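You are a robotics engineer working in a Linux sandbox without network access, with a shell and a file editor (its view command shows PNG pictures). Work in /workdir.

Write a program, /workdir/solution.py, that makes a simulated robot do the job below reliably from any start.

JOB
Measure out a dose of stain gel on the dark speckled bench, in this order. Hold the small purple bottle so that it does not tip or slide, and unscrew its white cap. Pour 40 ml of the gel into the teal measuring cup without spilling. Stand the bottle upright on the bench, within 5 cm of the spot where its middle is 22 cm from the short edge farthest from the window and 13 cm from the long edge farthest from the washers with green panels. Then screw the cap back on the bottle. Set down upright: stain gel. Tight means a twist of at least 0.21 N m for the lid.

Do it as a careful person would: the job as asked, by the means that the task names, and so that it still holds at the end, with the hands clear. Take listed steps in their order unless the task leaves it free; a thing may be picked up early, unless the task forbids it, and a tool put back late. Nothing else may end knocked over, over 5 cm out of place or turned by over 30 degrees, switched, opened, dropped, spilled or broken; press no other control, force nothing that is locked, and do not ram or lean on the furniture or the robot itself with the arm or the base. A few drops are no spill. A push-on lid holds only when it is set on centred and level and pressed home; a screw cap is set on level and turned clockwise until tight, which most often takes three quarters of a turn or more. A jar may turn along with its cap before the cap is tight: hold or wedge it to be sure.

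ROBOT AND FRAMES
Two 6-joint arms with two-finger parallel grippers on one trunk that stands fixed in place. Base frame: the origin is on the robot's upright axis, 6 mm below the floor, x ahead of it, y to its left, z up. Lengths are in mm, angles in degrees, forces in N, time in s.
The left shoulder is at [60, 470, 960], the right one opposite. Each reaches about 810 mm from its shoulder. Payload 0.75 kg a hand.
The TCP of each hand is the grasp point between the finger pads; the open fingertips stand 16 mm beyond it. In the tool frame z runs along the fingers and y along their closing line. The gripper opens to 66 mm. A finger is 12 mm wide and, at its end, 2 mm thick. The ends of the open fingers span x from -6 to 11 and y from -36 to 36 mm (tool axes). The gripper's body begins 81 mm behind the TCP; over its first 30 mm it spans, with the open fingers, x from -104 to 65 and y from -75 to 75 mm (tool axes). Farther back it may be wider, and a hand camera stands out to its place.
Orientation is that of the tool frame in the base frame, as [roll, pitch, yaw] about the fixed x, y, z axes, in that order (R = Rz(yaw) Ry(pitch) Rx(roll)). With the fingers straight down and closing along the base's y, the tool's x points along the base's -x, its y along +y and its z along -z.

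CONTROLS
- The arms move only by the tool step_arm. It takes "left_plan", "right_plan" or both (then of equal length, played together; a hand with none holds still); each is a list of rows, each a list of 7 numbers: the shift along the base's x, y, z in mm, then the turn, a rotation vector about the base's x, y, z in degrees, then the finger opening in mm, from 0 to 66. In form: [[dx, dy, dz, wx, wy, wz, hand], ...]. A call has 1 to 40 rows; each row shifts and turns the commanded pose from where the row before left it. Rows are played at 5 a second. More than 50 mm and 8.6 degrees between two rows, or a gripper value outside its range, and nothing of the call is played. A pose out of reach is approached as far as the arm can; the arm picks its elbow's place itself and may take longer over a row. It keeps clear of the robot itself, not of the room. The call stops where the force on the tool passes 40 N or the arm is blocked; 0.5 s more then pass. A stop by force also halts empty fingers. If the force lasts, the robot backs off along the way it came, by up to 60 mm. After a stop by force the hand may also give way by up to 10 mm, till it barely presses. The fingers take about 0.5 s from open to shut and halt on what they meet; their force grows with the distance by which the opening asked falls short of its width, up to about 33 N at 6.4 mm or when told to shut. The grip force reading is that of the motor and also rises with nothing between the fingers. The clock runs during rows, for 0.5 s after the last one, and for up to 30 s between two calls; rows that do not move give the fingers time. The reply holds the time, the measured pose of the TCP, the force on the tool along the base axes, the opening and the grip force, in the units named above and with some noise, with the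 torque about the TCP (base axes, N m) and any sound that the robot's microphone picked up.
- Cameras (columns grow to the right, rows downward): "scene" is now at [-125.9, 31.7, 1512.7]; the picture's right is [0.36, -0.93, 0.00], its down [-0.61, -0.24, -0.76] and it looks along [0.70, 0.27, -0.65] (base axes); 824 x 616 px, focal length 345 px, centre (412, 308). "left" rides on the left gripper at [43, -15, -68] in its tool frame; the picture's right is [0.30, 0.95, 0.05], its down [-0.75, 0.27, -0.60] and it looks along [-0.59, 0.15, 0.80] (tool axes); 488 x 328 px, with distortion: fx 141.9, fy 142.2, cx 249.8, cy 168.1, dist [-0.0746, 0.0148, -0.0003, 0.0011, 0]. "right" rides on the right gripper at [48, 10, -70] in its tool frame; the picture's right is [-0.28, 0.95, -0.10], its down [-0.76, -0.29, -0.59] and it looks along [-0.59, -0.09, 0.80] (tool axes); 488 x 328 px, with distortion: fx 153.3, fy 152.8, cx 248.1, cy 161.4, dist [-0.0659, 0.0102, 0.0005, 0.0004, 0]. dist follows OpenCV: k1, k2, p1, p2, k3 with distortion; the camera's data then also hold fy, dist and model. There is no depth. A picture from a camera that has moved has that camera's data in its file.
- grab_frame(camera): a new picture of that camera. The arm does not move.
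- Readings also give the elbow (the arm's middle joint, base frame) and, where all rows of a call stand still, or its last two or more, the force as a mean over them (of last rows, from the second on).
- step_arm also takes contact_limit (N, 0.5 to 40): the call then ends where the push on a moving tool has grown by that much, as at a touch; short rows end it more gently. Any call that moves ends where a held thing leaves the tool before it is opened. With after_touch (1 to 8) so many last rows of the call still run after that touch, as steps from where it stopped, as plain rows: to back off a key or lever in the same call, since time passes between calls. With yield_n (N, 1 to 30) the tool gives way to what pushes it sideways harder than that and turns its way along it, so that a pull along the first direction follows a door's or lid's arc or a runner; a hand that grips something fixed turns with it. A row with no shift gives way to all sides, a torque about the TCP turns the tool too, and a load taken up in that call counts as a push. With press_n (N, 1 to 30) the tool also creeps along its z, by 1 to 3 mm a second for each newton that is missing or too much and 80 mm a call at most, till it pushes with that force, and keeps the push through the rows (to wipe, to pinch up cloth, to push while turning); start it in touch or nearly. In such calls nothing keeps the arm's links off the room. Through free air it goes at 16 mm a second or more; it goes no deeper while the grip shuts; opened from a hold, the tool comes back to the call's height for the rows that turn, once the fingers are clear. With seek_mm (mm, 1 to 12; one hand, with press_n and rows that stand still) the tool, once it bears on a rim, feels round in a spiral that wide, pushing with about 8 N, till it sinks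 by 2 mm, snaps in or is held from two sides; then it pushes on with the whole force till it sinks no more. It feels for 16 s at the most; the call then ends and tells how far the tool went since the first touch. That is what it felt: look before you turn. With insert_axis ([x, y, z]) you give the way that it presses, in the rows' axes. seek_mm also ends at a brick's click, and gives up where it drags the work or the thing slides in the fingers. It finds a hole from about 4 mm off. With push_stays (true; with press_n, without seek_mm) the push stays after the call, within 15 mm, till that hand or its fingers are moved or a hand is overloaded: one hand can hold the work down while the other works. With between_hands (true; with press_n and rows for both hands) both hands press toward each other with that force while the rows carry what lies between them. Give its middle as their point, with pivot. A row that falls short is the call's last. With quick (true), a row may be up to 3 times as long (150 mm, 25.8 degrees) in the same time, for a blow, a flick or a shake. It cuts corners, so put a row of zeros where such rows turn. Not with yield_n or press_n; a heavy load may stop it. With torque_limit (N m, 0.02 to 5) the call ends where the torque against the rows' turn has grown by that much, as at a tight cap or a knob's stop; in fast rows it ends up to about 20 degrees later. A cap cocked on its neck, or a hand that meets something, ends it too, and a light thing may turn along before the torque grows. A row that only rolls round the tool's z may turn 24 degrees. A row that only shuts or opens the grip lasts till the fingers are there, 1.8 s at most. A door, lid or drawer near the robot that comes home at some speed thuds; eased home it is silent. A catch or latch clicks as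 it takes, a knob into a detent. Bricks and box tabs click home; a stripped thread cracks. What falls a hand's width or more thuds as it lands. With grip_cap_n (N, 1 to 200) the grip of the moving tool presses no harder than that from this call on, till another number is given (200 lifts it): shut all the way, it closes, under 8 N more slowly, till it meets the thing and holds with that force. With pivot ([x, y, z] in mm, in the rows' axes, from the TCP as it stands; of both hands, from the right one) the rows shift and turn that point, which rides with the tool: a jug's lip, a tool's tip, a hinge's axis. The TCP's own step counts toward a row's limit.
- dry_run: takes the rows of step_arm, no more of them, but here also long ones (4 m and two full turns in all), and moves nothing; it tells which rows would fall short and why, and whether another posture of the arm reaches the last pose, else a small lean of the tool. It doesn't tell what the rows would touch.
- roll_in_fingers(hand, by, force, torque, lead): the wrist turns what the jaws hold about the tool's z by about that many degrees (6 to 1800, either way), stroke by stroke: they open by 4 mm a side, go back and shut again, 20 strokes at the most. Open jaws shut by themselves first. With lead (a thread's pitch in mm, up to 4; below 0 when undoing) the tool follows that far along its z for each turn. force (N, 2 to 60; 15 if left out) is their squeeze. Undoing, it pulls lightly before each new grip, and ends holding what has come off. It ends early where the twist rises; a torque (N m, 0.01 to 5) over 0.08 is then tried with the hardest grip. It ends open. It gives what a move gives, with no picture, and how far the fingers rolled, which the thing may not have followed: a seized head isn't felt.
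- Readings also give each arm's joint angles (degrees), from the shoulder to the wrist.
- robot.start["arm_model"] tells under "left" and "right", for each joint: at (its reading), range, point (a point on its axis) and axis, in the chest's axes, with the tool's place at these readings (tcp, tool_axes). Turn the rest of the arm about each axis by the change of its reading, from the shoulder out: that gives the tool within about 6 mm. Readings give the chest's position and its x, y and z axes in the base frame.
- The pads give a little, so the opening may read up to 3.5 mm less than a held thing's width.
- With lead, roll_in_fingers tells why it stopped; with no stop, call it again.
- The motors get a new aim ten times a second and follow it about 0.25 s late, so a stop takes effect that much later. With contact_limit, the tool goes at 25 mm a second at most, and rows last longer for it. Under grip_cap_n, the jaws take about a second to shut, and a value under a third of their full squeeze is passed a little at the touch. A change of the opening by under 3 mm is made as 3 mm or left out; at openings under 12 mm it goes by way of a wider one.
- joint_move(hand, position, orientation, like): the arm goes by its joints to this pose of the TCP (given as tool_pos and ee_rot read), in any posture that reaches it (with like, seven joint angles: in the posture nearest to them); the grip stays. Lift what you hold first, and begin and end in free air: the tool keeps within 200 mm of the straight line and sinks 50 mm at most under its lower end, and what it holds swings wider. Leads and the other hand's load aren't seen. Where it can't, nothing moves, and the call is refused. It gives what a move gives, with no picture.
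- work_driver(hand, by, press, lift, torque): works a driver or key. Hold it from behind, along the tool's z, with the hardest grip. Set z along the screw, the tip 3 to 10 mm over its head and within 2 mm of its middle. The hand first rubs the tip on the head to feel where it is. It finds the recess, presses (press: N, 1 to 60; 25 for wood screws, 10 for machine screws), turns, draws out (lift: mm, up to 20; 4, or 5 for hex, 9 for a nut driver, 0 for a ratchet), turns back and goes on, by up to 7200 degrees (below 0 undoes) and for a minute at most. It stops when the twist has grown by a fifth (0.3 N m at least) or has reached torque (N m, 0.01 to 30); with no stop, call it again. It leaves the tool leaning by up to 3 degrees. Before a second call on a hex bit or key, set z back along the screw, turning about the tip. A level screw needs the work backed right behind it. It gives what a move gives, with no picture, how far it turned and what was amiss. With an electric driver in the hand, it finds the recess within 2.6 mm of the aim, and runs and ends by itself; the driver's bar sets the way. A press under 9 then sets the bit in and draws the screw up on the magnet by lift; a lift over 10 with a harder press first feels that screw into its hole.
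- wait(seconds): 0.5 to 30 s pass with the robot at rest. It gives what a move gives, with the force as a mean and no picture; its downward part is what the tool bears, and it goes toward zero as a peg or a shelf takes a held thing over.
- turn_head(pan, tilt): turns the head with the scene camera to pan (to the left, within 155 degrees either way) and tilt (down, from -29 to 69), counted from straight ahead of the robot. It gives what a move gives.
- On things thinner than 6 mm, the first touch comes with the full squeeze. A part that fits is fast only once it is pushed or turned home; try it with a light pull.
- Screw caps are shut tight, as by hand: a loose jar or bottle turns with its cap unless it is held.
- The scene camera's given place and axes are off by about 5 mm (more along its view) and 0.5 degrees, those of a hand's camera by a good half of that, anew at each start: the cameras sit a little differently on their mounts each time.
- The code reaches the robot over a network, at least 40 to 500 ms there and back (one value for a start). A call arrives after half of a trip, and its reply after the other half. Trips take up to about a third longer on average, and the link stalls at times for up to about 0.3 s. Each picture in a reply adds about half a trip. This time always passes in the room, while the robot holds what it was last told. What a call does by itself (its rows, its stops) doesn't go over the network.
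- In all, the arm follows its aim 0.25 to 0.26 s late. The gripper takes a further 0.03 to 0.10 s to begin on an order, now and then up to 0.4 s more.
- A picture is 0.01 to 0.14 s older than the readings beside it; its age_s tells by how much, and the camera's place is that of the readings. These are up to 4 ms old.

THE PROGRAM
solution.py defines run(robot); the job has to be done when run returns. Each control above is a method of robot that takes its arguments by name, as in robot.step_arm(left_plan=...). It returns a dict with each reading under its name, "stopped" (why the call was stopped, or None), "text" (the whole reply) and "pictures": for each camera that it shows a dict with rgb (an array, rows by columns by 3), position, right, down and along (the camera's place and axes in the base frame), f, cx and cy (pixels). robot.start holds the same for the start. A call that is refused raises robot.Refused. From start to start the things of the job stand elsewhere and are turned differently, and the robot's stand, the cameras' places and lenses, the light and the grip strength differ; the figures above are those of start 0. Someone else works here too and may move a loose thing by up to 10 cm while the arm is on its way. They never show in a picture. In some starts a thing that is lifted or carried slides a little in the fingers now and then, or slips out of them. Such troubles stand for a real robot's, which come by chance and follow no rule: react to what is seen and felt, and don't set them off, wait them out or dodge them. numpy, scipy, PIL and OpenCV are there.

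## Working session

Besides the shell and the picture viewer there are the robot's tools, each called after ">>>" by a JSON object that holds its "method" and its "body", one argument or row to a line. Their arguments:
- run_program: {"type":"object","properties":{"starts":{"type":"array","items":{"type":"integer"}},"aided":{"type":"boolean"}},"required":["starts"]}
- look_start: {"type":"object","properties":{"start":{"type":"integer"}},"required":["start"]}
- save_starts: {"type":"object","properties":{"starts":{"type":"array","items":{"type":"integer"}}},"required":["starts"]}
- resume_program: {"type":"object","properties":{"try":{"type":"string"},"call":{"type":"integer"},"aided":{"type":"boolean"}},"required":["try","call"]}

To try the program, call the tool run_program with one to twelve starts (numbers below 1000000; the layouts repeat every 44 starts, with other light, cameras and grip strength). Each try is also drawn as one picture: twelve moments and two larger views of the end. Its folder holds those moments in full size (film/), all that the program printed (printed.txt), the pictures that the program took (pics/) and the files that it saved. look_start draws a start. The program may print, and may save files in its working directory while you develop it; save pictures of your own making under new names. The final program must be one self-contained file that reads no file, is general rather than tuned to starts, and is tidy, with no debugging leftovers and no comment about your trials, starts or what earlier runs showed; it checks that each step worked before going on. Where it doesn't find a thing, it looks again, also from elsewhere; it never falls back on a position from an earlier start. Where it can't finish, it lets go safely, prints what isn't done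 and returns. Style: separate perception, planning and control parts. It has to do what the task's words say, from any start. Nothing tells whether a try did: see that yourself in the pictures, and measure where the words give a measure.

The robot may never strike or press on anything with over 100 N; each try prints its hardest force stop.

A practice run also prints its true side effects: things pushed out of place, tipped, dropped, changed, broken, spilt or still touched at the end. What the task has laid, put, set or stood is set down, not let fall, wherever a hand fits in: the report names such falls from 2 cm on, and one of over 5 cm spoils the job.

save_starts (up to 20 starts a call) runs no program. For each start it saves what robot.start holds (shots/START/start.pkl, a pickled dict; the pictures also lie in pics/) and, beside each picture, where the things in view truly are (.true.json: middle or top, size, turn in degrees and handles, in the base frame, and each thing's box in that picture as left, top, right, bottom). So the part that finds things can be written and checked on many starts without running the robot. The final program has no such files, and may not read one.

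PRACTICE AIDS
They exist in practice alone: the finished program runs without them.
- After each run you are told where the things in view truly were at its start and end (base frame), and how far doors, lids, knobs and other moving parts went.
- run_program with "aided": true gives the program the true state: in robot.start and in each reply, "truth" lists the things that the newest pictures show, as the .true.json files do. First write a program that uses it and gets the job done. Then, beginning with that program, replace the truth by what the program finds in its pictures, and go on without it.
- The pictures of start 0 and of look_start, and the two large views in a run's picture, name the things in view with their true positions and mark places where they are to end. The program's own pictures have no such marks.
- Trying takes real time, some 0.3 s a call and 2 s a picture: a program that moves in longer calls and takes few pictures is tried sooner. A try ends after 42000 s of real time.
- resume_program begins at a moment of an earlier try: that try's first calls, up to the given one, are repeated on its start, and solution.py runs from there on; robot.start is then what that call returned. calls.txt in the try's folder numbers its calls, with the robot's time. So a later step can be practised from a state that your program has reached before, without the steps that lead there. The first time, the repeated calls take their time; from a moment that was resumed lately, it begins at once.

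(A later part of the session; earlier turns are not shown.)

```bash
cd /workdir && cat src/2_survey.py src/3_planning.py
```

```text
class Survey:
    """Joint offsets, camera mounts, room heading and bench height that suit the pictures best."""

    def __init__(self):
        self.slots, self.clues = {}, {}
        self.state, self.guess, self.doubt = np.zeros((3, 0))
        for hand in HANDS:
            self.declare(hand, np.zeros(12), [2.0] * 3 + [0.25] * 3 + [1.5, 1.0, 1.0, 4.0, 2.5, 5.0])
        self.declare("scene", np.zeros(6), [4.0, 4.0, 7.0] + [0.4] * 3)
        self.declare("heading", [0.0], [360.0])
        self.declare("height", [BENCH_HEIGHT], [30.0])

    def declare(self, name, guess, doubt):
        self.slots[name] = len(self.state) + np.arange(len(guess))
        self.state, self.guess = np.append(self.state, guess), np.append(self.guess, guess)
        self.doubt = np.append(self.doubt, doubt)

    def __getitem__(self, name):
        return self.state[self.slots[name]]

    def __setitem__(self, name, value):
        self.state[self.slots[name]] = value

    @property
    def room(self):
        return about_z(self["heading"][0])

    @property
    def height(self):
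        return self["height"][0]

    def place(self, name):
        return np.append(self[name], self.height) if name in self.slots else None

    def forget(self, name):
        """Count later sightings of this thing as those of a new place."""
        self.slots.pop(name, None)

    def offsets(self, hand):
        return self[hand][6:]

    @staticmethod
    def camera(view, errors):
        origin, axes = view.mount
        origin, axes = origin + axes @ errors[:3], axes @ turn(errors[3:6])
        if view.joints is None:
            return origin, axes
        tcp, tool = forward(view.name, view.joints + errors[6:12])
        return tcp + tool @ origin, tool @ axes

    def correct(self, view):
        view.origin, view.axes = self.camera(view, self[view.name])
        return view

    def _note(self, key, names, miss, spread):
        whiten = np.linalg.inv(np.linalg.cholesky(spread))
        self.clues[key] = np.concatenate([self.slots[name] for name in names]), lambda x: whiten @ miss(x)

    def note_lines(self, view, doubt):
        """Use the room's straight edges in a view whose axes are known to about `doubt` degrees."""
        trials = np.random.default_rng(0).normal(size=(int(100 + 20 * doubt ** 3), 3)) * doubt
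        normals, noise = self.correct(view).lines()
        correction, spread = room_alignment(normals @ view.axes.T, noise, self.room, trials)
        seen = self.room.T @ correction @ view.axes

        def miss(x):
            return turn_vector(about_z(x[-1]) @ seen @ self.camera(view, x)[1].T)

        self._note((view, "lines"), [view.name, "heading"], miss, 4 * spread + np.diag([0.3, 0.3, 0.7]) ** 2)

    def note_thing(self, view, name, sighting):
        """Use a sighting of a thing on the bench; sightings under one name are of one place."""
        if name not in self.slots:
            self.declare(name, sighting.foot[:2], [100.0, 100.0])
        seen = (sighting.foot - view.origin) @ view.axes

        def miss(x):
            origin, axes = self.camera(view, x)
            return origin + axes @ seen - x[-3:]

        self._note((view, name), [view.name, name, "height"], miss, 4 * sighting.spread + np.eye(3))

    def solve(self):
        for _ in range(3):
            linear = []
            for index, miss in self.clues.values():
                x = self.state[index]
                now = miss(x)
                slopes = np.zeros((3, len(self.state)))
                slopes[:, index] = np.transpose([(miss(x + d) - now) / 0.01 for d in 0.01 * np.eye(len(x))])
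                linear.append((now, slopes))
            misses, slopes = (np.array(column) for column in zip(*linear))
            step = np.zeros(len(self.state))
            for _ in range(15):
                trust = 1 / (1 + norm(misses + slopes @ step) ** 2 / 6)
                information = np.einsum("c,cki,ckj->ij", trust, slopes, slopes) + np.diag(self.doubt ** -2.0)
                pull = (self.guess - self.state) / self.doubt ** 2 - np.einsum("c,cki,ck->i", trust, slopes, misses)
                step = np.linalg.solve(information, pull)
            self.state = self.state + step


# =============================================================================
# Planning
# =============================================================================

GOAL = np.array([220.0, 130.0, 0.0])  # from the bench's corner, along its long and its short edge
BODY_GRIP, BODY_PITCH, CAP_GRIP = 67.0, 10.0, 121.0
OPEN, AJAR = 66.0, 48.0
CARRY_LIFT, POUR_HEIGHT = 100.0, 112.0
LOOK_TILT, PEEK_TILT, LAST_TILT = 42.0, 68.0, 120.0

Load = namedtuple("Load", "foot axis")  # a held thing, in the tool frame
Pose = namedtuple("Pose", "cost tcp axes")
Hold = namedtuple("Hold", "cost foot heading low high")  # the holder's heading, the turner's range
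USUAL_LOAD = Load(-BODY_GRIP * UP @ side_grip(0.0, BODY_PITCH), UP @ side_grip(0.0, BODY_PITCH))


def cheapest(plans):
    return min(plans, key=lambda plan: plan.cost)


def posts_at(feet, radius, height):
    """Upright cylinders as rows of (x, y, top, radius)."""
    feet = np.reshape(feet, (-1, 3))
    return np.column_stack([feet + height * UP, np.full(len(feet), radius)])


def finger_spheres(opening):
    finger = np.array([[2, 1, 8, 9], [0, 7, -20, 14], [0, 12, -50, 20], [0, 17, -88, 26]]) + [0, opening / 2, 0, 0]
    return np.vstack([finger, finger * [1, -1, 1, 1]])


def hand_spheres(hand, opening):
    """Spheres that cover a gripper, as rows of (tool x, y, z, radius)."""
    body = [[0, 0, -115, 38], [0, 0, -165, 38], [0, 0, -215, 38], [-68, 0, -105, 40], [45, 14 * SIDE[hand], -80, 24]]
    return np.vstack([finger_spheres(opening), body])


def bottle_spheres(load):
    heights, radii = [8, 24, 40, 56, 72, 88, 104, 120], [23, 23, 23, 23, 22, 16, 13, 12]
    return np.column_stack([load.foot + np.outer(heights, load.axis), radii])


def clearance(spheres, tcp, axes, posts):
    centres = (tcp + spheres[:, :3] @ axes.T)[:, None]
    beside = np.maximum(norm(centres[..., :2] - posts[:, :2]) - posts[:, 3], 0.0)
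    above = np.maximum(centres[..., 2] - posts[:, 2], 0.0)
    return (np.hypot(beside, above) - spheres[:, 3:]).min()


def excess(value, easy, limit):
    """0 up to the easy value, 1 at the limit, and steeply more beyond it."""
    return max((value - easy) / (limit - easy), 0.0) ** 4


def strain(hand, tcp, axes, posts, opening=OPEN):
    """How awkward a pose is: below 1 it can be used."""
    q, wrist = inverse(hand, tcp, axes), wrist_offset(hand, tcp, axes)
    return (excess(norm(wrist), 520, 594) + excess(norm(flat(wrist)), 230, 120)
            + excess(abs(q[3]), 110, 166) + excess(abs(q[5]), 120, 166)
            + excess(q[4], -26, -9) + excess(q[4], -70, -100)
            + excess(clearance(hand_spheres(hand, opening), tcp, axes, posts), 30, 2))


def body_grip(foot, heading, back=0.0, lift=0.0):
    return foot + about_z(heading) @ [-back, 0.0, BODY_GRIP + lift], side_grip(heading, BODY_PITCH)


def cap_grip(foot, heading, back=0.0, lift=0.0):
    return foot + about_z(heading) @ [-back, 0.0, CAP_GRIP + lift], side_grip(heading, 0.0)


def hover(hand, tcp, axes, height):
    """Joint angles at an easy reach, from which the hand can come down to a pose."""
    wrist = flat(wrist_offset(hand, tcp, axes))
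    nearer = unit(wrist) * min(490.0 - norm(wrist), 0.0)
    return inverse(hand, flat(tcp) + nearer + height * UP, axes)


def headings_around(hand, foot, width):
    return bearing(foot - SHOULDER[hand]) + np.arange(-width, width + 1, 5.0)


def grasp_costs(hand, foot, posts):
    """Headings from which a hand might take the bottle's body, and how awkward each is."""
    headings = headings_around(hand, foot, 65)
    return headings, np.array([max(strain(hand, *body_grip(foot, h, back, lift), posts)
                                   for back, lift in ((0, 0), (55, 5), (0, 40))) for h in headings])


def plan_grasp(hand, foot, posts):
    headings, costs = grasp_costs(hand, foot, posts)
    costs = costs + 1e-4 * np.abs(headings - headings.mean())
    return Hold(costs.min(), foot, headings[costs.argmin()], None, None)


def plan_hold(holder, foot, posts):
    """How one hand holds the bottle while the other swings round its cap."""
    turner, side = OTHER[holder], SIDE[holder]
    holds, hold_costs = grasp_costs(holder, foot, posts)
    turns = headings_around(turner, foot, 50)
    turn_costs = [strain(turner, *cap_grip(foot, h), posts, AJAR) for h in turns]
    raised_costs = [strain(turner, *cap_grip(foot, h, 0, 42), posts, AJAR) for h in turns]
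    plans = []
    for low, high in itertools.combinations(range(len(turns)), 2):
        sweep = turns[high] - turns[low]
        if 19 < sweep < 66:
            narrowest = side * (holds - turns[high if side > 0 else low])
            costs = (hold_costs + max(*turn_costs[low:high + 1], raised_costs[high]) + 0.5 * (20 / sweep) ** 2
                     + (np.maximum(100 - narrowest, 0) / 28) ** 4 + (np.maximum(narrowest - 100, 0) / 50) ** 4)
            plans.append(Hold(costs.min(), foot, holds[costs.argmin()], turns[low], turns[high]))
    return cheapest(plans)


def plan_goal_hold(holder, goal, posts):
    """The best hold at the goal or a little beside it."""
    shifts = [np.zeros(3)] + [about_z(a) @ [r, 0, 0] for r in (14.0, 28.0) for a in range(0, 360, 45)]
    holds = [plan_hold(holder, goal + shift, posts) for shift in shifts]
    return cheapest(h._replace(cost=h.cost + (norm(h.foot - goal) / 50) ** 2) for h in holds)


def plan_work_hold(holder, corner, room, posts):
    """The best hold anywhere on the free end of the bench."""
    feet = corner + lattice(np.array([135.0, 135.0, 0.0]), [90, 90, 0], 45.0) @ room.T
    free = [foot for foot in feet if (norm(foot[:2] - posts[:, :2]) - posts[:, 3]).min() > 50]
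    return cheapest(plan_hold(holder, foot, posts) for foot in free)


def survey_poses(hand, foot, posts):
    """Joint angles from which a hand's camera sees the bottle and the room in several ways."""
    stations = [(0, 5, 0, 140, 220), (20, 15, -70, 90, 180), (25, 22, 0, 90, 155),
                (0, 10, 0, 110, 170), (-25, 22, 0, 90, 155), (-20, 15, 70, 90, 180)]

    def poses(skew, retreat):
        middle = bearing(foot - SHOULDER[hand]) + skew
        origin = foot - about_z(middle) @ [retreat, 0.0, 0.0]
        return [(origin + about_z(middle + aside) @ [-back, 0.0, height], side_grip(middle + aside, pitch, roll))
                for aside, pitch, roll, back, height in stations]

    def cost(choice):
        return max(strain(hand, *pose, posts) for pose in poses(*choice)) + abs(choice[0]) / 200 + choice[1] / 300

    choices = itertools.product(SIDE[hand] * np.array([0, -20, -40, 20, 40]), range(0, 400, 30))
    return [inverse(hand, *pose) for pose in poses(*min(choices, key=cost))]


def upright_pose(load, foot, heading):
    """Tool pose that stands a held thing on a point."""
    axes = side_grip(heading, 0.0)
    axes = turn_onto(axes @ load.axis, UP) @ axes
    return foot - axes @ load.foot, axes


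def roll_to_tilt(hand, axes, load, tilt):
    """Roll about the tool's z that tilts the held bottle outward, this far from the vertical."""
    up = UP @ axes
    cos = (np.cos(np.radians(tilt)) - up[2] * load.axis[2]) / (norm(up[:2]) * norm(load.axis[:2]))
    return wrap(bearing(up) - bearing(load.axis) + SIDE[hand] * np.degrees(np.arccos(np.clip(cos, -1, 1))))


def tilted(hand, axes, load, tilt):
    return axes @ about_z(roll_to_tilt(hand, axes, load, tilt))


def pour_pose(hand, axes, load, cup):
    """Pose at the resting tilt from which a roll alone pours into the middle of the cup."""
    level = tilted(hand, axes, load, 88.0)
    lip = cup + POUR_HEIGHT * UP - 7.0 * level @ load.axis
    return lip - level @ (load.foot + LIP * load.axis), tilted(hand, axes, load, PEEK_TILT)


def plan_pour(hand, load, cup, posts):
    plans = []
    for heading, pitch in itertools.product(headings_around(hand, cup, 50), (3.0, 9.0, 15.0)):
        tcp, axes = pour_pose(hand, side_grip(heading, pitch), load, cup)
        cost = max(strain(hand, tcp + lift * UP, tilted(hand, axes, load, tilt), posts, 42.0)
                   for lift, tilt in ((50, PEEK_TILT), (0, PEEK_TILT), (0, 105.0)))
        inward = SIDE[hand] * wrap(heading - bearing(cup - SHOULDER[hand]))
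        plans.append(Pose(cost + abs(inward + 12) / 200 + pitch / 300, tcp, axes))
    return cheapest(plans)


def sight_cost(view, tcp, axes, load, cup, depth):
    """How badly a hand camera sees the whole cup, and its far wall down to a height."""
    ring = np.array([about_z(a)[0] for a in range(0, 360, 30)])
    outline = np.vstack([cup + z * UP + CUP_WALL.radius(z) * ring for z in (0.0, CUP_RIM)])
    pixels = view.project(outline)
    margin = np.minimum(pixels, np.array(view.rgb.shape[1::-1]) - pixels).min() / view.focal[0]
    spheres = np.vstack([bottle_spheres(load), finger_spheres(42.0)])
    centres = tcp + spheres[:, :3] @ axes.T - view.origin
    free = (norm(np.cross(unit(outline - view.origin)[:, None], centres)) - spheres[:, 3]).min()
    eye, wall = view.origin - cup, cup + 26.0 * unit(flat(cup - view.origin))
    lowest = CUP_RIM - 55.0 * (eye[2] - CUP_RIM) / max(norm(flat(eye)) - 30.0, 1.0)
    blur = 1.0 / norm(view.project(wall + 21 * UP) - view.project(wall + 20 * UP))
    return excess(margin, 0.14, -0.03) + excess(free, 8, -2) + excess(lowest, depth - 14, depth + 6) + blur / 4


def plan_peek(hand, view, load, cup, posts, near, tilt, depth):
    """Pose from which the pouring hand's camera looks past its tilted bottle into the cup."""
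    sights = []
    for pitch in (8.0, 16.0, 23.0, 30.0, 37.0):
        axes = tilted(hand, side_grip(0.0, pitch), load, tilt)
        for aside, rise, reach in itertools.product(range(34, 59, 6), (0, 8, 16), (165, 190, 220, 255)):
            sight = axes @ turn([SIDE[hand] * aside, 0, 0]) @ about_y(-rise)[:, 2]
            tcp = cup + 30 * UP - reach * sight - axes @ view.mount[0]
            cost = sight_cost(view.carried(tcp, axes), tcp, axes, load, cup, depth)
            sights.append(Pose(cost + excess(clearance(bottle_spheres(load), tcp, axes, posts), 40, 10), tcp, axes))
    plans = []
    for sight in sorted(sights, key=lambda pose: pose.cost)[:50]:
        for heading in headings_around(hand, cup, 40):
            tcp, axes = cup + about_z(heading) @ (sight.tcp - cup), about_z(heading) @ sight.axes
            detour = np.abs(inverse(hand, tcp, axes) - near).max() / 400
            plans.append(Pose(sight.cost + strain(hand, tcp, axes, posts, 42.0) + detour, tcp, axes))
    return cheapest(plans)


def retained_volume(tilt):
    """Millilitres that the bottle can keep at a tilt; the gel stands a little above the lip."""
    heights = np.arange(2.5, LIP, 1.0)
    radii = np.interp(heights, *np.vstack([LABEL.profile[:2], CONE.profile]).T) - 1.2
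    slope = np.radians(90.0 - tilt)
    surface = np.clip(((LIP - heights) * np.tan(slope) - radii[-1] + 2.5 / np.cos(slope)) / radii, -1, 1)
    return (radii ** 2 * (np.arccos(-surface) + surface * np.sqrt(1 - surface ** 2))).sum() / 1000


def next_tilt(tilt, amount):
    """The tilt that lets at most this many more millilitres out than the last one did."""
    tilts = np.arange(LAST_TILT, 20.0, -0.5)
    return float(np.interp(retained_volume(tilt) - amount, [retained_volume(t) for t in tilts], tilts))
```

```bash
cd /workdir && cat src/4_control.py
```

```text
# =============================================================================
# Control
# =============================================================================

PLAY = np.array([0.12, 1.0, 0.35, 0.3, 0.3, 0.2])  # how far friction keeps each joint behind its aim
MOST_TRIM = np.array([1.0, 1.8, 1.8, 3.0, 3.0, 3.0])  # bounds the push on whatever is in the way
PARKED = np.array([0.0, -25.0, 130.0, 0.0, -20.0, 0.0])


def droop(motors):
    """How far the arm's weight bends its joints."""
    return np.array([0.0, 1.4 / 600, 0.0, 0.0, 0.0, 0.0]) * norm(flat(forward("left", motors)[0] - SHOULDER["left"]))


class Trouble(Exception):
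    """A step of the job can't be finished."""


class Rig:
    """The robot with its latest reading, its two arms and its calibration."""

    def __init__(self, robot):
        self.robot, self.survey = robot, Survey()
        self.reading = robot.wait(seconds=0.5)
        self.arms = {hand: Arm(self, hand) for hand in HANDS}

    def call(self, control, **arguments):
        self.reading = getattr(self.robot, control)(**arguments)

    def look(self, camera):
        picture = self.robot.grab_frame(camera=camera)["pictures"][camera]
        return self.survey.correct(View(camera, picture, self.reading))

    def gaze(self, pan, tilt=38.0):
        self.call("turn_head", pan=float(np.clip(pan, -150, 150)), tilt=tilt)
        return self.look("scene")


class Arm:
    """One arm, moved in calibrated poses and aimed ahead by the play of its joints."""

    def __init__(self, rig, hand):
        self.rig, self.hand = rig, hand
        self.opening, self.load, self.view = OPEN, None, None
        self.count_from(self.motors)

    @property
    def motors(self):
        return read_joints(self.rig.reading, self.hand)

    @property
    def offsets(self):
        return self.rig.survey.offsets(self.hand)

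    @property
    def pose(self):
        return forward(self.hand, self.motors + self.offsets)

    @property
    def aimed_pose(self):
        return forward(self.hand, self.aim + self.offsets)

    @property
    def width(self):
        return self.rig.reading[self.hand + "_grip_width"]

    @property
    def twist(self):
        return self.rig.reading[self.hand + "_moment"][2]

    @property
    def carried(self):
        """Foot and axis of the held thing."""
        tcp, axes = self.pose
        return tcp + axes @ self.load.foot, axes @ self.load.axis

    def as_load(self, sighting):
        tcp, axes = self.pose
        return Load((sighting.foot - tcp) @ axes, sighting.axis @ axes)

    def look(self):
        self.view = self.rig.look(self.hand)
        return self.view

    def count_from(self, command):
        self.command, self.aim = command, command + droop(command)
        self.lead, self.trim = np.zeros((2, 6))

    def take_stock(self):
        """Count further moves from where the arm has got to."""
        self.aim = self.motors
        lag = self.command + droop(self.aim) - self.trim - self.aim
        self.lead = np.clip(lag, -PLAY, PLAY)
        self.trim = np.clip(self.trim + lag - self.lead, -MOST_TRIM, MOST_TRIM)

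    def rows_to(self, motors):
        self.aim, self.lead = motors, np.clip(self.lead + 8 * (motors - self.aim), -PLAY, PLAY)
        command = motors + self.lead + self.trim - droop(motors)
        command[2] = max(command[2], ELBOW_CRANK + 12.0)
        (tcp, axes), (next_tcp, next_axes) = forward(self.hand, self.command), forward(self.hand, command)
        shift, spin = next_tcp - tcp, turn_vector(next_axes @ axes.T)
        count = int(max(norm(shift) / 48.0, norm(spin) / 8.4)) + 1
        self.command = command
        return [np.hstack([shift / count, spin / count, self.opening]).tolist()] * count

    def play(self, path, **options):
        """Pass through these motor angles; tells whether the arm got through without a stop."""
        rows = [row for motors in path for row in self.rows_to(motors)]
        for first in range(0, len(rows), 40):
            self.rig.call("step_arm", **{self.hand + "_plan": rows[first:first + 40]}, **options)
            if self.rig.reading["stopped"] or "out of reach" in self.rig.reading["text"]:
                self.count_from(self.motors - droop(self.motors))
                return False
        return True

    def follow(self, poses, **options):
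        path = [self.aim]
        for tcp, axes in poses:
            path.append(inverse(self.hand, tcp, axes, path[-1] + self.offsets) - self.offsets)
        return self.play(path[1:], **options)

    def line(self, tcp, axes, stride=18.0, swing=5.0):
        """Move straight on from the last aim."""
        start, start_axes = self.aimed_pose
        spin = turn_vector(axes @ start_axes.T)
        count = int(max(norm(tcp - start) / stride, norm(spin) / swing)) + 1
        shares = np.arange(1, count + 1) / count
        return self.follow([(start + s * (tcp - start), turn(s * spin) @ start_axes) for s in shares])

    def shift(self, step, stride=5.0):
        tcp, axes = self.aimed_pose
        return self.line(tcp + step, axes, stride)

    def go(self, tcp, axes, within=2.0, stride=18.0):
        """Move through free air until the readings agree with the pose."""
        for _ in range(5):
            self.take_stock()
            if not self.line(tcp, axes, stride) or norm(self.pose[0] - tcp) < within:
                break

    def swing(self, joints, step=6.0):
        """Move all joints evenly to these angles."""
        self.take_stock()
        for count in itertools.count(2):
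            path = np.linspace(self.aim, joints - self.offsets, count)
            poses = [forward(self.hand, q) for q in path]
            if np.abs(path[1] - path[0]).max() < 2 * step and all(
                    norm(b[0] - a[0]) < 6 * step and norm(turn_vector(b[1] @ a[1].T)) < step
                    for a, b in zip(poses, poses[1:])):
                return self.play(path[1:])

    def jump(self, motors):
        """Change the wrist's posture, which rows can't do."""
        tcp, axes = forward(self.hand, motors)
        side = SIDE[self.hand]
        self.rig.call("joint_move", hand=self.hand, position=tcp.tolist(),
                      orientation=Rotation.from_matrix(axes).as_euler("xyz", degrees=True).tolist(),
                      like=np.insert(motors * [side, 1, 1, side, 1, side], 2, 0.0).tolist())
        self.count_from(motors)

    def unfold(self):
        """Go from the fingers pointing down to the parked pose, in which the wrist is bent up."""
        self.swing(PARKED + [0, 0, -5, 0, 32, 0])
        self.jump(PARKED)

    def park(self):
        self.swing(PARKED)

    def relax(self):
        """Stop pushing on whatever the hand or its load touches."""
        self.aim, self.lead = self.motors, np.zeros(6)
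        self.play([self.aim])

    def grip(self, opening, **options):
        self.opening = opening
        self.play([self.aim] * 2, **options)
```

```bash
cd /workdir && cat src/5_job.py
```

```text
# =============================================================================
# The job
# =============================================================================

DOSE = 40.0
SHAPES = {"bottle": (SHUT_BOTTLE, 0.33), "cup": (CUP, 0.5)}  # with the least score to believe
BODY_WIDTH, CAP_WIDTH = (35.0, 48.0), (18.0, 30.0)
TIGHTENING_GRIP, TIGHT_TWIST = 22.0, 0.3


def between(value, limits):
    return limits[0] < value < limits[1]


class Scene:
    """Where the bench and the things on it are."""

    def __init__(self, rig):
        self.rig, self.survey = rig, rig.survey
        self.pan = rig.reading["head pan, tilt"][0]
        self.overviews, self.calibrated = [], set()
        self.corner = self.clutter = None

    @property
    def bottle(self):
        return self.survey.place("bottle")

    @property
    def cup(self):
        return self.survey.place("cup")

    @property
    def goal(self):
        return self.corner + self.survey.room @ GOAL

    @property
    def posts(self):
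        return np.vstack([posts_at(self.cup, 33.0, CUP_RIM), posts_at(self.clutter, 11.0, 48.0)])

    def scan(self):
        """Pictures from the head, ever farther to either side of the work."""
        for aside in (0, -20, 20, -55, 55, -100, 100):
            yield self.rig.gaze(self.pan + aside)

    def find_window(self):
        for view in self.scan():
            heading = window_heading(view)
            if heading is not None:
                self.survey["heading"] = heading
                self.survey.note_lines(view, 0.5)
                return self.survey.solve()
        raise Trouble("the window isn't to be seen")

    def note(self, view, name):
        """Look for a thing in a picture from the head; one that was moved gets a new place."""
        shape, least = SHAPES[name]
        seen = find_upright(view, shape, np.array([500.0, 0.0, self.survey.height]), 900)
        if seen is None or seen.score < least:
            return False
        known = self.survey.place(name)
        if known is not None and norm(np.cross(unit(seen.foot - view.origin), seen.foot - known)) > 12:
            self.survey.forget(name)
        self.survey.note_thing(view, name, seen)
        return True

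    def find(self, *names):
        for view in self.scan():
            names = [name for name in names if not self.note(view, name)]
            if not names:
                return self.survey.solve()
        raise Trouble(f"the {names[0]} isn't to be seen")

    def map_bench(self):
        views = [self.survey.correct(view) for view in self.overviews]
        corners = [find_bench_corner(view, self.survey.room, self.survey.height, self.cup) for view in views]
        corners = [corner for corner in corners if corner is not None]
        if not corners:
            raise Trouble("the bench's corner isn't to be seen")
        self.corner = np.median(corners, 0)
        if self.clutter is None:
            self.clutter = find_clutter(views[0], self.corner, self.survey.room, self.cup)
        self.clutter[:, 2] = self.survey.height

    def explore(self):
        self.find_window()
        self.find("bottle", "cup")
        self.pan = bearing(self.bottle + self.cup)
        self.overviews = [self.rig.gaze(self.pan + aside, tilt) for aside, tilt in ((0, 45), (-25, 52), (12, 56))]
        self.map_bench()

    def calibrate(self, arm):
        """Learn how an arm's readings are off, from what its camera shows in several poses."""
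        views = [arm.look()]
        for joints in survey_poses(arm.hand, self.bottle, self.posts):
            arm.swing(joints)
            views.append(arm.look())
        arm.park()
        for doubt in (5.0, 1.0):
            for view in views:
                self.survey.note_lines(view, doubt)
            self.survey.solve()
        self.find("bottle", "cup")
        count = 0
        for view, (name, (shape, least)) in itertools.product(views[1:], SHAPES.items()):
            seen = find_upright(self.survey.correct(view), shape, self.survey.place(name), 42, 20)
            if seen is not None and seen.score > least + 0.1:
                self.survey.note_thing(view, name, seen)
                count += name == "bottle"
        self.survey.solve()
        self.map_bench()
        if count >= 4:
            self.calibrated.add(arm.hand)


class Job:
    """One hand, the holder, has the bottle and pours; the other, the turner, works the cap."""

    def __init__(self, robot):
        self.rig = Rig(robot)
        self.scene = Scene(self.rig)
        self.holder = self.turner = self.hold = None
        self.shape, self.thread = SHUT_BOTTLE, 0.0

    # ---- the bottle ----

    def choose_hands(self):
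        def cost(hand):
            pour = plan_pour(hand, USUAL_LOAD, self.scene.cup, self.scene.posts)
            return 2 * pour.cost + min(plan_goal_hold(hand, self.scene.goal, self.scene.posts).cost, 3.0)

        hand = min(HANDS, key=cost)
        self.holder, self.turner = self.rig.arms[hand], self.rig.arms[OTHER[hand]]

    def come_near(self, arm, pose):
        arm.swing(hover(arm.hand, *pose, self.scene.survey.height + 175))
        arm.go(pose[0] + 35 * UP, pose[1], within=15)
        arm.go(*pose, within=6)

    def withdraw(self, arm):
        tcp, axes = arm.pose
        tcp = tcp - 55 * unit(flat(axes[:, 2])) + 10 * UP
        arm.go(tcp, axes, within=15, stride=10)
        arm.go(tcp + 45 * UP, axes, within=25)
        arm.swing(hover(arm.hand, tcp, axes, self.scene.survey.height + 215))
        arm.park()

    def close_on_bottle(self, arm, foot, heading):
        """Close in on the bottle by sight and shut the fingers; tells whether they hold it."""
        for _ in range(5):
            seen = find_upright(arm.look(), self.shape, foot, 24, 6)
            if seen is None or seen.score < 0.4:
                return False
            foot = seen.foot
            tcp, axes = body_grip(foot, heading)
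            miss = (tcp - arm.pose[0]) @ about_z(heading)
            if norm(miss / [3.0, 2.5, 4.0]) < 1:
                break
            if abs(miss[1]) > 5 and miss[0] > 30:
                arm.go(*body_grip(foot, heading, miss[0]), within=4)
            arm.go(tcp, axes, stride=10)
        arm.grip(0.0)
        if not between(arm.width, BODY_WIDTH):
            arm.grip(OPEN)
            return False
        arm.load = arm.as_load(fit_outline(arm.look(), self.shape, foot, slack=3, lean=1))
        return True

    def grasp_bottle(self, arm, plan):
        self.come_near(arm, body_grip(plan.foot, plan.heading, 60, 8))
        return self.close_on_bottle(arm, plan.foot, plan.heading)

    def check_load(self, arm):
        """Make sure that the bottle is still held, and note if it has slid; gives the picture."""
        if not between(arm.width, (CAP_WIDTH[0], BODY_WIDTH[1])):
            arm.load = None
            raise Trouble("the bottle slipped out of the fingers")
        foot, axis = arm.carried
        seen = fit_outline(arm.look(), self.shape, foot, axis, slack=5, lean=4, pivot=BODY_GRIP)
        if seen.score > 0.4 and (norm(seen.foot - foot) > 3 or angle_between(seen.axis, axis) > 3):
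            arm.load = arm.as_load(seen)
        return arm.view

    def lift_bottle(self, arm):
        tcp, axes = arm.pose
        arm.go(tcp + 40 * UP, axes, within=15, stride=8)
        arm.go(tcp + CARRY_LIFT * UP, axes, within=12, stride=14)

    def stand_bottle(self, arm, plan):
        """Lower the bottle until the bench bears it, and open the fingers; gives its place."""
        arm.swing(inverse(arm.hand, *upright_pose(arm.load, plan.foot + CARRY_LIFT * UP, plan.heading)), step=4)
        arm.go(*upright_pose(arm.load, plan.foot + 35 * UP, plan.heading), within=8, stride=14)
        self.check_load(arm)
        arm.go(*upright_pose(arm.load, plan.foot + 12 * UP, plan.heading), within=5, stride=8)
        heights = [arm.carried[0][2] - plan.foot[2]]
        for _ in range(10):
            arm.shift(-4 * UP, stride=2.1)
            heights.append(arm.carried[0][2] - plan.foot[2])
            if len(heights) > 2 and heights[-1] < 6 and heights[-3] - heights[-1] < 3:
                break
        arm.relax()
        arm.grip(OPEN)
        foot, arm.load = arm.carried[0], None
        seen = find_upright(arm.look(), self.shape, foot, 15, 6)
        if seen is None or seen.score < 0.4:
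            raise Trouble("the bottle doesn't stand where it was set down")
        return seen.foot

    def take_bottle(self):
        """Get hold of the bottle, after moving it if both hands can't work on it where it stands."""
        for arm in self.rig.arms.values():
            arm.unfold()
        scene = self.scene
        scene.explore()
        for _ in range(10):
            self.choose_hands()
            self.hold = plan_hold(self.holder.hand, scene.bottle, scene.posts)
            better = plan_work_hold(self.holder.hand, scene.corner, scene.survey.room, scene.posts)
            grasps = {arm: plan_grasp(arm.hand, scene.bottle, scene.posts) for arm in (self.holder, self.turner)}
            carrier = min(grasps, key=lambda arm: grasps[arm].cost)
            stays = self.hold.cost < better.cost + 0.5
            unready = [arm for arm in (grasps if stays else [carrier]) if arm.hand not in scene.calibrated]
            if unready:
                scene.calibrate(unready[-1])
                continue
            if stays and self.grasp_bottle(self.holder, self.hold):
                return
            if not stays and self.grasp_bottle(carrier, grasps[carrier]):
                self.lift_bottle(carrier)
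                self.stand_bottle(carrier, plan_grasp(carrier.hand, better.foot, scene.posts))
            self.withdraw(self.holder if stays else carrier)
            scene.find("bottle", "cup")
        raise Trouble("the bottle couldn't be taken")

    def right_bottle(self):
        """Let the bottle settle upright on the bench, and hold it anew."""
        foot = self.holder.carried[0]
        self.holder.relax()
        self.holder.grip(OPEN)
        self.holder.load = None
        if not self.close_on_bottle(self.holder, foot, self.hold.heading):
            raise Trouble("the bottle couldn't be held again")

    # ---- the cap ----

    def see_cap(self, foot):
        """The capped bottle as the turner's camera shows it."""
        view = self.turner.look()
        seen = fit_outline(view, SHUT_BOTTLE, foot, slack=5, lean=2, pivot=CAP_GRIP)
        if seen.score < 0.45:
            seen = find_upright(view, SHUT_BOTTLE, foot, 24, 9)
        if seen is None or seen.score < 0.3:
            raise Trouble("the cap isn't to be seen on the bottle")
        return seen

    def pinch_cap(self, foot, heading, force):
        """Shut the turner's fingers on the cap; gives the foot of the bottle if it stood upright."""
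        for _ in range(3):
            self.turner.go(*cap_grip(foot, heading), stride=10)
            seen = self.see_cap(foot)
            foot = seen.foot + CAP_GRIP * (seen.axis - UP)
            if norm(foot + CAP_GRIP * UP - self.turner.pose[0]) < 3:
                break
        self.turner.grip(0.0, grip_cap_n=force)
        if not between(self.turner.width, CAP_WIDTH) or not between(self.holder.width, BODY_WIDTH):
            raise Trouble("the fingers missed the cap or lost the bottle")
        return seen.foot + BODY_GRIP * (seen.axis - UP)

    def sweep(self, centre, heading, **options):
        """Swing the turner round the cap to a heading, while its grasp point drifts to `centre`."""
        self.turner.take_stock()
        tcp, axes = self.turner.pose
        start = heading + wrap(bearing(axes[:, 2]) - heading)
        shares = np.linspace(0, 1, int(abs(heading - start) / 5) + 2)[1:]
        free = self.turner.follow([(tcp + s * (centre - tcp), side_grip(start + s * (heading - start), 0.0))
                                   for s in shares], **options)
        return abs(wrap(bearing(self.turner.pose[1][:, 2]) - start)), free

    def release_cap(self, heading):
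        """Let go of the cap and swing back for the next stroke; gives the point below the cap."""
        self.turner.relax()
        centre = self.turner.pose[0]
        self.turner.grip(AJAR)
        self.turner.load = None
        self.sweep(centre, heading)
        return centre - CAP_GRIP * UP

    def cap_lifts(self):
        """Pull lightly on the cap, and tell whether it leaves the bottle behind."""
        def gap():
            return self.turner.pose[0][2] - self.holder.pose[0][2]

        before = gap()
        self.turner.take_stock()
        for _ in range(3):
            self.turner.shift(6 * UP, stride=3.1)
            if gap() - before > 7:
                return True
        self.turner.shift(-18 * UP)
        return False

    def unscrew(self):
        turner, hold = self.turner, self.hold
        foot = self.holder.carried[0]
        turner.opening = AJAR
        self.come_near(turner, cap_grip(foot, hold.low, 55))
        foot = self.see_cap(foot).foot
        while True:
            foot = self.pinch_cap(foot, hold.low, 200)
            self.thread += self.sweep(flat(foot) + (turner.pose[0][2] + 0.5) * UP, hold.high)[0]
            if self.thread > 380 and self.cap_lifts():
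                break
            if self.thread > 1200:
                raise Trouble("the cap doesn't come off")
            foot = self.release_cap(hold.low)
        tcp, axes = turner.pose
        turner.shift(35 * UP)
        turner.go(tcp + 45 * UP - 60 * axes[:, 2], axes, within=15)
        self.shape = OPEN_BOTTLE
        self.check_cap(Load(np.array([CAP_GRIP - CAP_SEAT, 0.0, 0.0]), UP @ axes))
        turner.park()
        self.right_bottle()

    def check_cap(self, load):
        """Make sure that the turner has the cap, and see how it sits in the fingers."""
        if not between(self.turner.width, CAP_WIDTH):
            self.turner.load = None
            raise Trouble("the cap slipped out of the fingers")
        self.turner.load = load
        seen = fit_outline(self.turner.look(), CAP, *self.turner.carried, slack=3, lean=3, pivot=11)
        if seen.score > 0.3:
            self.turner.load = self.turner.as_load(seen)

    def cap_offset(self):
        """The way from the bottle's mouth to the rim of the held cap, as both hands see it."""
        information, total = np.zeros((3, 3)), np.zeros(3)
        for arm in (self.holder, self.turner):
            view = arm.look()
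            neck = fit_outline(view, OPEN_BOTTLE, *self.holder.carried, slack=4, lean=1, pivot=LIP)
            cap = fit_outline(view, CAP, *self.turner.carried, slack=4, lean=2, pivot=0)
            sight = unit(cap.foot - view.origin)
            weight = np.linalg.inv(4 * (neck.spread + cap.spread) + 4 * np.outer(sight, sight))
            information, total = information + weight, total + weight @ (cap.foot - neck.foot - LIP * neck.axis)
        return np.linalg.solve(information, total)

    def seat_cap(self):
        """Centre the cap over the neck by sight, and lower it onto the thread."""
        turner, heading = self.turner, self.hold.high
        foot, axis = self.holder.carried
        tcp, axes = upright_pose(turner.load, foot + (LIP + 22) * axis, heading)
        self.come_near(turner, (tcp + 8 * UP - 50 * axes[:, 2], axes))
        self.check_cap(turner.load)
        tcp, axes = upright_pose(turner.load, foot + (LIP + 22) * axis, heading)
        for _ in range(4):
            turner.go(tcp, axes, within=4, stride=8)
            for gap in (12, 8, 5, 4, 3, 3, 3, 3):
                offset = self.cap_offset()
                if norm(flat(offset)) < 0.8 and offset[2] < 7:
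                    break
                turner.take_stock()
                turner.line(turner.pose[0] - offset + min(gap, max(offset[2], 2.0)) * UP, axes, stride=4)
            seat = turner.pose[0][2] - offset[2] - (LIP - CAP_SEAT)
            for _ in range(6):
                turner.shift(-5 * UP, stride=2)
            if turner.pose[0][2] < seat + 9:
                self.shape = SHUT_BOTTLE
                return
        raise Trouble("the cap doesn't go onto the neck")

    def screw_on(self):
        if not self.close_on_bottle(self.holder, self.hold.foot, self.hold.heading):
            raise Trouble("the bottle couldn't be held again")
        self.seat_cap()
        turner, foot, turned = self.turner, self.turner.pose[0], 0.0
        turner.relax()
        while turned < self.thread + 540:
            centre = flat(foot) + (turner.pose[0][2] - 3.0) * UP
            angle, free = self.sweep(centre, self.hold.low, torque_limit=TIGHT_TWIST)
            turned += angle
            if not free and turned > 200:
                turner.grip(AJAR)
                return
            foot = self.pinch_cap(self.release_cap(self.hold.high), self.hold.high, TIGHTENING_GRIP)
        raise Trouble("the cap doesn't get tight")

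    # ---- the dose ----

    def see_cup(self, around, span):
        seen = find_upright(self.check_load(self.holder), CUP, around, span, 9)
        return seen if seen is not None and seen.score > 0.22 else None

    def reach_cup(self):
        """Carry the bottle beside the cup, and give the cup's place as the holder sees it."""
        arm, scene = self.holder, self.scene
        for _ in range(3):
            pour = plan_pour(arm.hand, arm.load, scene.cup, scene.posts)
            if pour.cost > 3:
                raise Trouble("the cup is out of reach")
            near = inverse(arm.hand, pour.tcp, pour.axes)
            look = plan_peek(arm.hand, arm.view, arm.load, scene.cup, scene.posts, near, LOOK_TILT, CUP_RIM)
            arm.swing(inverse(arm.hand, look.tcp, look.axes), step=4)
            seen = self.see_cup(scene.cup, 24)
            if seen is not None:
                return seen.foot
            arm.swing(hover(arm.hand, *body_grip(scene.cup, bearing(scene.cup - SHOULDER[arm.hand]), 180),
                            scene.survey.height + 200), step=4)
            scene.find("cup")
        raise Trouble("the cup isn't to be seen from the hand")

    def tip_to(self, tilt, flowing):
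        """Roll the bottle to a tilt, slowly from where the gel may flow, and back; gives the tilt reached."""
        arm = self.holder

        def roll_through(tilts):
            start, axes = arm.aim, arm.pose[1]
            arm.play([start + roll_to_tilt(arm.hand, axes, arm.load, t) * np.eye(6)[5] for t in tilts])

        def tilt_now():
            return angle_between(arm.carried[1], UP)

        roll_through([*np.arange(tilt_now(), flowing - 2, 3.5)[1:], *np.arange(flowing - 2, tilt, 1.0), *[tilt] * 9])
        reached = tilt_now()
        roll_through([*np.arange(reached - 2, PEEK_TILT, -4.0), PEEK_TILT])
        return reached

    def pour(self):
        """Pour in portions that can't overshoot, and read the level in the cup after each."""
        arm, posts = self.holder, self.scene.posts
        self.lift_bottle(arm)
        cup = self.reach_cup()
        posts = self.scene.posts
        pour = plan_pour(arm.hand, arm.load, cup, posts)
        peek = plan_peek(arm.hand, arm.view, arm.load, cup, posts, inverse(arm.hand, pour.tcp, pour.axes), PEEK_TILT, 0)
        poured, tilt = 0.0, 58.0
        while poured < DOSE - 2.0:
            if tilt > LAST_TILT - 2:
                raise Trouble(f"the bottle held only {poured:.0f} ml")
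            tcp, axes = pour_pose(arm.hand, pour.axes, arm.load, cup)
            axes = tilted(arm.hand, axes, arm.load, min(tilt, PEEK_TILT))
            arm.swing(inverse(arm.hand, tcp + 45 * UP, axes), step=3)
            arm.go(tcp, axes, within=7, stride=14)
            missing = DOSE - poured
            tilt = self.tip_to(next_tilt(tilt, missing - max(0.2 * (missing - 6), 0.3)), max(tilt, PEEK_TILT + 4))
            arm.take_stock()
            arm.shift(50 * UP, stride=14)
            arm.swing(inverse(arm.hand, peek.tcp, peek.axes), step=3)
            seen = self.see_cup(cup, 15)
            level = seen and gel_level(arm.view, seen)
            if level is None:
                raise Trouble("the level in the cup isn't to be seen")
            cup, poured = seen.foot, cup_volume(level)
        print(f"The cup holds {poured:.0f} ml.")

    def stand_at_goal(self):
        self.hold = plan_goal_hold(self.holder.hand, self.scene.goal, self.scene.posts)
        self.hold = self.hold._replace(foot=self.stand_bottle(self.holder, self.hold))

    def let_go(self):
        for arm in (self.turner, self.holder):
            arm.relax()
            arm.grip(OPEN)
            self.withdraw(arm)


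def run(robot):
    job = Job(robot)
    job.take_bottle()
    job.unscrew()
    job.pour()
    job.stand_at_goal()
    job.screw_on()
    job.let_go()
```

```bash
cd /workdir && cat dev/dbg.py dev/mk.sh dev/sh.sh dev/vw.py dev/lib.py dev/e8.py dev/t_plan.py; ls runs
```

```text
# ---- development only ----
import pickle, time, traceback
np.set_printoptions(precision=1, suppress=True, linewidth=220)
LOG, TRUTH, MOV = [], {}, []
_F = open('dbg.txt', 'w')
def dbg(*a): print(*a, file=_F); _F.flush()
def thing(r, name):
    for x in r.get('truth') or []:
        if x['name'] == name and (name != 'lid' or x['size'][0] < 27): return x
def _call(self, control, **a):
    r = self.reading = getattr(self.robot, control)(**a); self.n = getattr(self, 'n', 1) + 1
    extra = [l for l in r['text'].split('\n') if not l.startswith(('left_', 'right_', 't:', 'chest', 'head', 'left joints', 'right joints', 'truth'))]
    for h in HANDS:
        if h + '_plan' in a or a.get('hand') == h:
            s = self.arms[h]; p, R = s.pose; p2, R2 = s.aimed_pose
            MOV.append(dict(n=self.n, h=h, rows=len(a.get(h+'_plan', [])), cmd=s.command, aim=s.aim, lead=s.lead, trim=s.trim, off=s.offsets, load=s.load and tuple(s.load), q=s.motors, r={k: x for k, x in r.items() if k not in ('text', 'truth', 'pictures')}))
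            dbg(f"  #{self.n} {control[:4]}{len(a.get(h+'_plan', []))} t={r['t']} {h[0]} p={p} e={p-p2} er={turn_vector(R@R2.T)} F={np.array(r[h+'_ft_force'])} M={r[h+'_moment']} w={r[h+'_grip_width']} g={r[h+'_grasp_force']} q={s.motors.round()}", r['stopped'] or '', extra or '')
def _look(self, camera):
    r = self.robot.grab_frame(camera=camera); self.n = getattr(self, 'n', 1) + 1
    v = self.survey.correct(View(camera, r['pictures'][camera], self.reading))
    LOG.append(dict(n=self.n, cam=camera, r=r, rd=self.reading, origin=v.origin, axes=v.axes, poses={h: a.pose for h, a in self.arms.items()}, loads={h: a.load and tuple(a.load) for h, a in self.arms.items()}))
    ts = [t for t in (thing(r, n) for n in ('stain gel bottle', 'lid', 'measuring cup')) if t]
    TRUTH.update({t['name']: t for t in ts})
    dbg(f'  #{self.n} look', camera, *[(t['name'][:3], t['centre'], t['yaw'], t['tilt'], {k: x for k, x in t.items() if k not in ('name', 'centre', 'yaw', 'tilt', 'size', 'box', 'foot_top_z')} or '') for t in ts])
    return v
Rig.call, Rig.look = _call, _look
def _fmt(x):
    if isinstance(x, Sighting): return f'S({x.foot} {x.axis[:2]*57} {x.score:.2f})'
    if isinstance(x, tuple): return '(' + ' '.join(_fmt(y) for y in x) + ')'
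    if isinstance(x, np.ndarray) and x.shape == (3, 3): return f'R(h{bearing(x[:,2]):.0f} p{angle_between(x[:,2],UP)-90:.0f})'
    if isinstance(x, float): return f'{x:.2f}'
    return str(x)
def _trace(owner, name):
    f = owner[name] if isinstance(owner, dict) else getattr(owner, name)
    def g(*a, **k):
        r = f(*a, **k); dbg('>', name, _fmt(r), f'T{time.time()-_T0:.0f}' if r is None else ''); return r
    owner.__setitem__(name, g) if isinstance(owner, dict) else setattr(owner, name, g)
_T0 = time.time()
for _n in 'find_upright gel_level plan_peek plan_goal_hold find_bench_corner next_tilt'.split(): _trace(globals(), _n)
for _c in (Job, Scene):
    for _n, _f in list(vars(_c).items()):
        if callable(_f) and _n not in ('__init__', 'scan', 'note', 'come_near'): _trace(_c, _n)
_solve = Survey.solve
def _solve2(self):
    _solve(self); pickle.dump(dict(state=self.state, slots=self.slots), open('survey.pkl', 'wb'))
Survey.solve = _solve2
_run = run
def run(robot):
    try: _run(robot)
    except Exception: dbg(traceback.format_exc()); print(traceback.format_exc()[-600:])
    finally: pickle.dump(LOG, open('log.pkl', 'wb')); pickle.dump(MOV, open('mov.pkl', 'wb'))
#!/bin/sh
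# usage: mk.sh experiment.py...   -> solution.py with debugging
cd /workdir && cat src/[0-5]*.py "$@" dev/dbg.py > solution.py && python -c "import ast;ast.parse(open('solution.py').read())"
#!/bin/sh
# compact view of dbg.txt: sh.sh 013_start0
sed -e 's/ er=.*M=\[[^]]*, \([^],]*\)\]/ Mz=\1/' -e "s/, '')/)/g" -e 's/\.0,/,/g' -e 's/\.0\]/]/g' -e 's/  */ /g' -e "s/np.float64//g" -e 's/array//g' -e 's/\[ /[/g' -e "s/'//g" -e 's/ (mea, [^)]*)//' -e 's/, /,/g' -e 's/ t=[0-9.]*//' -e 's/\. / /g' -e 's/\.\]/]/g' -e 's/<.*View object.*>//' -e 's/ g=[0-9.]*//' /workdir/runs/$1/dbg.txt
from lib import *
# usage: vw.py run cols scale n[:x0,y0,x1,y1] ...
L={l['n']:l for l in pickle.load(open(glob.glob(f'/workdir/runs/{sys.argv[1]}*/log.pkl')[0],'rb'))};ims=[];sc=float(sys.argv[3])
for a in sys.argv[4:] or list(map(str,L)):
    n,*c=a.split(':');l=L[int(n)];im=l['r']['pictures'][l['cam']]['rgb'][:,:,::-1]
    if c: x0,y0,x1,y1=map(int,c[0].split(','));im=im[y0:y1,x0:x1]
    if l['cam']!='scene': im=im[::-1,::-1]
    elif not c: im=im[144:472,168:656]
    ims.append(label(cv2.resize(np.ascontiguousarray(im),None,fx=sc,fy=sc,interpolation=cv2.INTER_CUBIC if sc>1 else cv2.INTER_AREA),f"{n} {l['cam']}"))
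sheet(ims,int(sys.argv[2]))
import glob,pickle,sys,time
for _f in sorted(glob.glob('/workdir/src/[0-9]*.py')): exec(compile(open(_f).read(),_f,'exec'))
np.set_printoptions(precision=1,suppress=True,linewidth=200)
def thing(r,name):
    for x in r.get('truth') or []:
        if x['name']==name and (name!='lid' or x['size'][0]<27): return x
def draw(v,items,sc=2,gamma=1):
    im=cv2.resize((255*(v.rgb[:,:,::-1]/255.)**gamma).astype(np.uint8),None,fx=sc,fy=sc,interpolation=cv2.INTER_CUBIC)
    for shape,s in items:
        if s is None: continue
        for part in shape:
            for u in v.project(part.outline(s.foot,s.axis,v.origin,(v.origin-s.foot)@s.axis)[0]): cv2.circle(im,tuple(np.clip((u+.5)*sc,-1e4,1e4).astype(int)),1,(0,255,0),-1)
    return im
def crop(im,c,w,h=None):
    h=h or w;im=cv2.copyMakeBorder(im,h,h,w,w,0);x=int(np.clip(c[0],0,im.shape[1]-2*w))+w//2;y=int(np.clip(c[1],0,im.shape[0]-2*h))+h//2;return im[y:y+h,x:x+w].copy()
def sheet(ims,cols,fn='/tmp/a.png'):
    h=max(i.shape[0] for i in ims);w=max(i.shape[1] for i in ims);M=np.zeros((-(-len(ims)//cols)*h,cols*w,3),np.uint8)
    for k,i in enumerate(ims): M[k//cols*h:k//cols*h+i.shape[0],k%cols*w:k%cols*w+i.shape[1]]=i
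    cv2.imwrite(fn,M)
def label(im,t): cv2.putText(im,str(t),(3,12),0,0.42,(0,255,255),1);return im


def far_test(job):
    rig, scene = job.rig, job.scene
    for arm in rig.arms.values(): arm.unfold()
    scene.explore(); A = rig.arms['right']; scene.calibrate(A); P = scene.bottle
    A.jump(PARKED + [0, 0, -5, 0, 32, 0]); h = bearing(P - SHOULDER['right']); R = side_grip(h, 90); down = np.array([0, 0, 90, 0, 90, 0.])
    A.swing(inverse('right', P + 230 * UP, R, down)); A.go(P + 165 * UP, R, within=4)
    s = fit_outline(A.look(), SHUT_BOTTLE, P, slack=5); dbg('top', _fmt(s)); P = s.foot if s.score > .3 else P
    A.go(P + 123 * UP, R, stride=8); dbg('at', _fmt(fit_outline(A.look(), SHUT_BOTTLE, P, slack=4)))
    A.grip(0); A.look()
    def roll(a, n, **k):
        rig.call('step_arm', right_plan=[[0, 0, 0, 0, 0, 0, 0]] * 6 + [[0, 0, 0, 0, 0, a, 0]] * n, **k); A.look()
    for press in (10, 20, 30): roll(5, 8, press_n=press)
    for press in (10, 10, 10, 20): roll(-5, 8, press_n=press)
    roll(-5, 8, press_n=30, torque_limit=0.25)
    roll(-5, 8, press_n=30)
    rig.call('step_arm', right_plan=[[0, 0, 0, 0, 0, 0, 60]] * 3 + [[0, 0, 15, 0, 0, 0, 60]] * 5); A.look()

def dump_cup(job):
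    A = job.holder; C = job.scene.cup; h = bearing(C - SHOULDER[A.hand]) - 14 * SIDE[A.hand]; R = side_grip(h, 16); f = unit(flat(R[:, 2]))
    if norm(np.cross(f, job.hold.foot - C)) < 95 and f @ (job.hold.foot - C) < 20:
        job.grasp_bottle(A, job.hold); job.lift_bottle(A)
        spots = [job.scene.corner + job.scene.survey.room @ [u, v, 0] for u in (50, 100) for v in (50, 150, 250)]
        job.stand_bottle(A, cheapest(plan_grasp(A.hand, p, job.scene.posts)._replace(cost=plan_grasp(A.hand, p, job.scene.posts).cost - norm(np.cross(f, p - C)) / 100) for p in spots)); job.withdraw(A)
    job.come_near(A, (C + 66 * UP - 65 * f, R)); s = find_upright(A.look(), CUP, C, 15, 6); C = s.foot
    A.go(C + 58 * UP - 40 * f, R); A.go(C + 56 * UP, R, stride=6); A.grip(0, grip_cap_n=200); A.take_stock(); A.shift(70 * UP, stride=10)
    A.play([A.aim + SIDE[A.hand] * r * np.eye(6)[5] for r in list(range(7, 141, 7)) + [140] * 12]); A.look()

def run(robot):
    job = Job(robot)
    if job.scene.pan < -35: return far_test(job)
    job.take_bottle(); job.unscrew()
    try: job.pour()
    except Trouble as t: print(t)
    job.stand_at_goal()
    try: job.screw_on()
    except Trouble as t: print(t)
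    job.turner.look(); job.holder.look()
    job.let_go(); job.rig.look('scene')
    dump_cup(job)
from lib import *
import layouts
def world(s):
    T=layouts.load(s);be=T.get('folding bench top');z=T['stain gel bottle']['foot_top_z'][0]
    B,C=(np.r_[T[n]['centre'][:2],z] for n in ('stain gel bottle','measuring cup'))
    if be: room=about_z(be['yaw']);corner=np.r_[be['top'][:2],z]-room@[900,400,0]
    else: room=about_z({11:-93.7,39:-83.5}[s]);corner=np.array({11:[345,-204,z],39:[214,-303,z]}[s])
    return T,B,C,room,corner
if __name__=='__main__':
  for s in map(int,sys.argv[1:]) if sys.argv[1:] else range(44):
    T,B,C,room,corner=world(s);st=pickle.load(open(f'/workdir/shots/{s}/start.pkl','rb'));t0=time.time()
    V={c:View(c,st['pictures'][c],st) for c in ('scene',)+HANDS}
    cl=find_clutter(V['scene'],corner,room,C);posts=np.vstack([posts_at(C,33,75),posts_at(cl,11,48)]);G=corner+room@GOAL
    o=[]
    for h in HANDS:
        p=plan_pour(h,USUAL_LOAD,C,posts)
        if p.cost>3: continue
        q=inverse(h,p.tcp,p.axes);k=plan_peek(h,V[h],USUAL_LOAD,C,posts,q,PEEK_TILT,0);g=plan_goal_hold(h,G,posts);b=plan_hold(h,B,posts)
        o.append(f"{h[0]} f{V[h].focal[0]:.0f} pour {p.cost:.2f} peek {k.cost:.2f}/{strain(h,k.tcp,k.axes,posts,42):.2f} goal {g.cost:.2f} d{norm(g.foot-G):.0f} sw{g.high-g.low:.0f} start {min(b.cost,99):.2f}"+(f" work {plan_work_hold(h,corner,room,posts).cost:.2f}" if b.cost>.6 else ''))
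    print(s,len(cl),' | '.join(o))
004_start0
005_start0
005_start1
006_start0
006_start1
007_start0
008_start0
008_start26
008_start6
009_start0
010_start0
011_start0
012_start0
013_start0
013_start10
013_start13
013_start30
013_start4
013_start41
```

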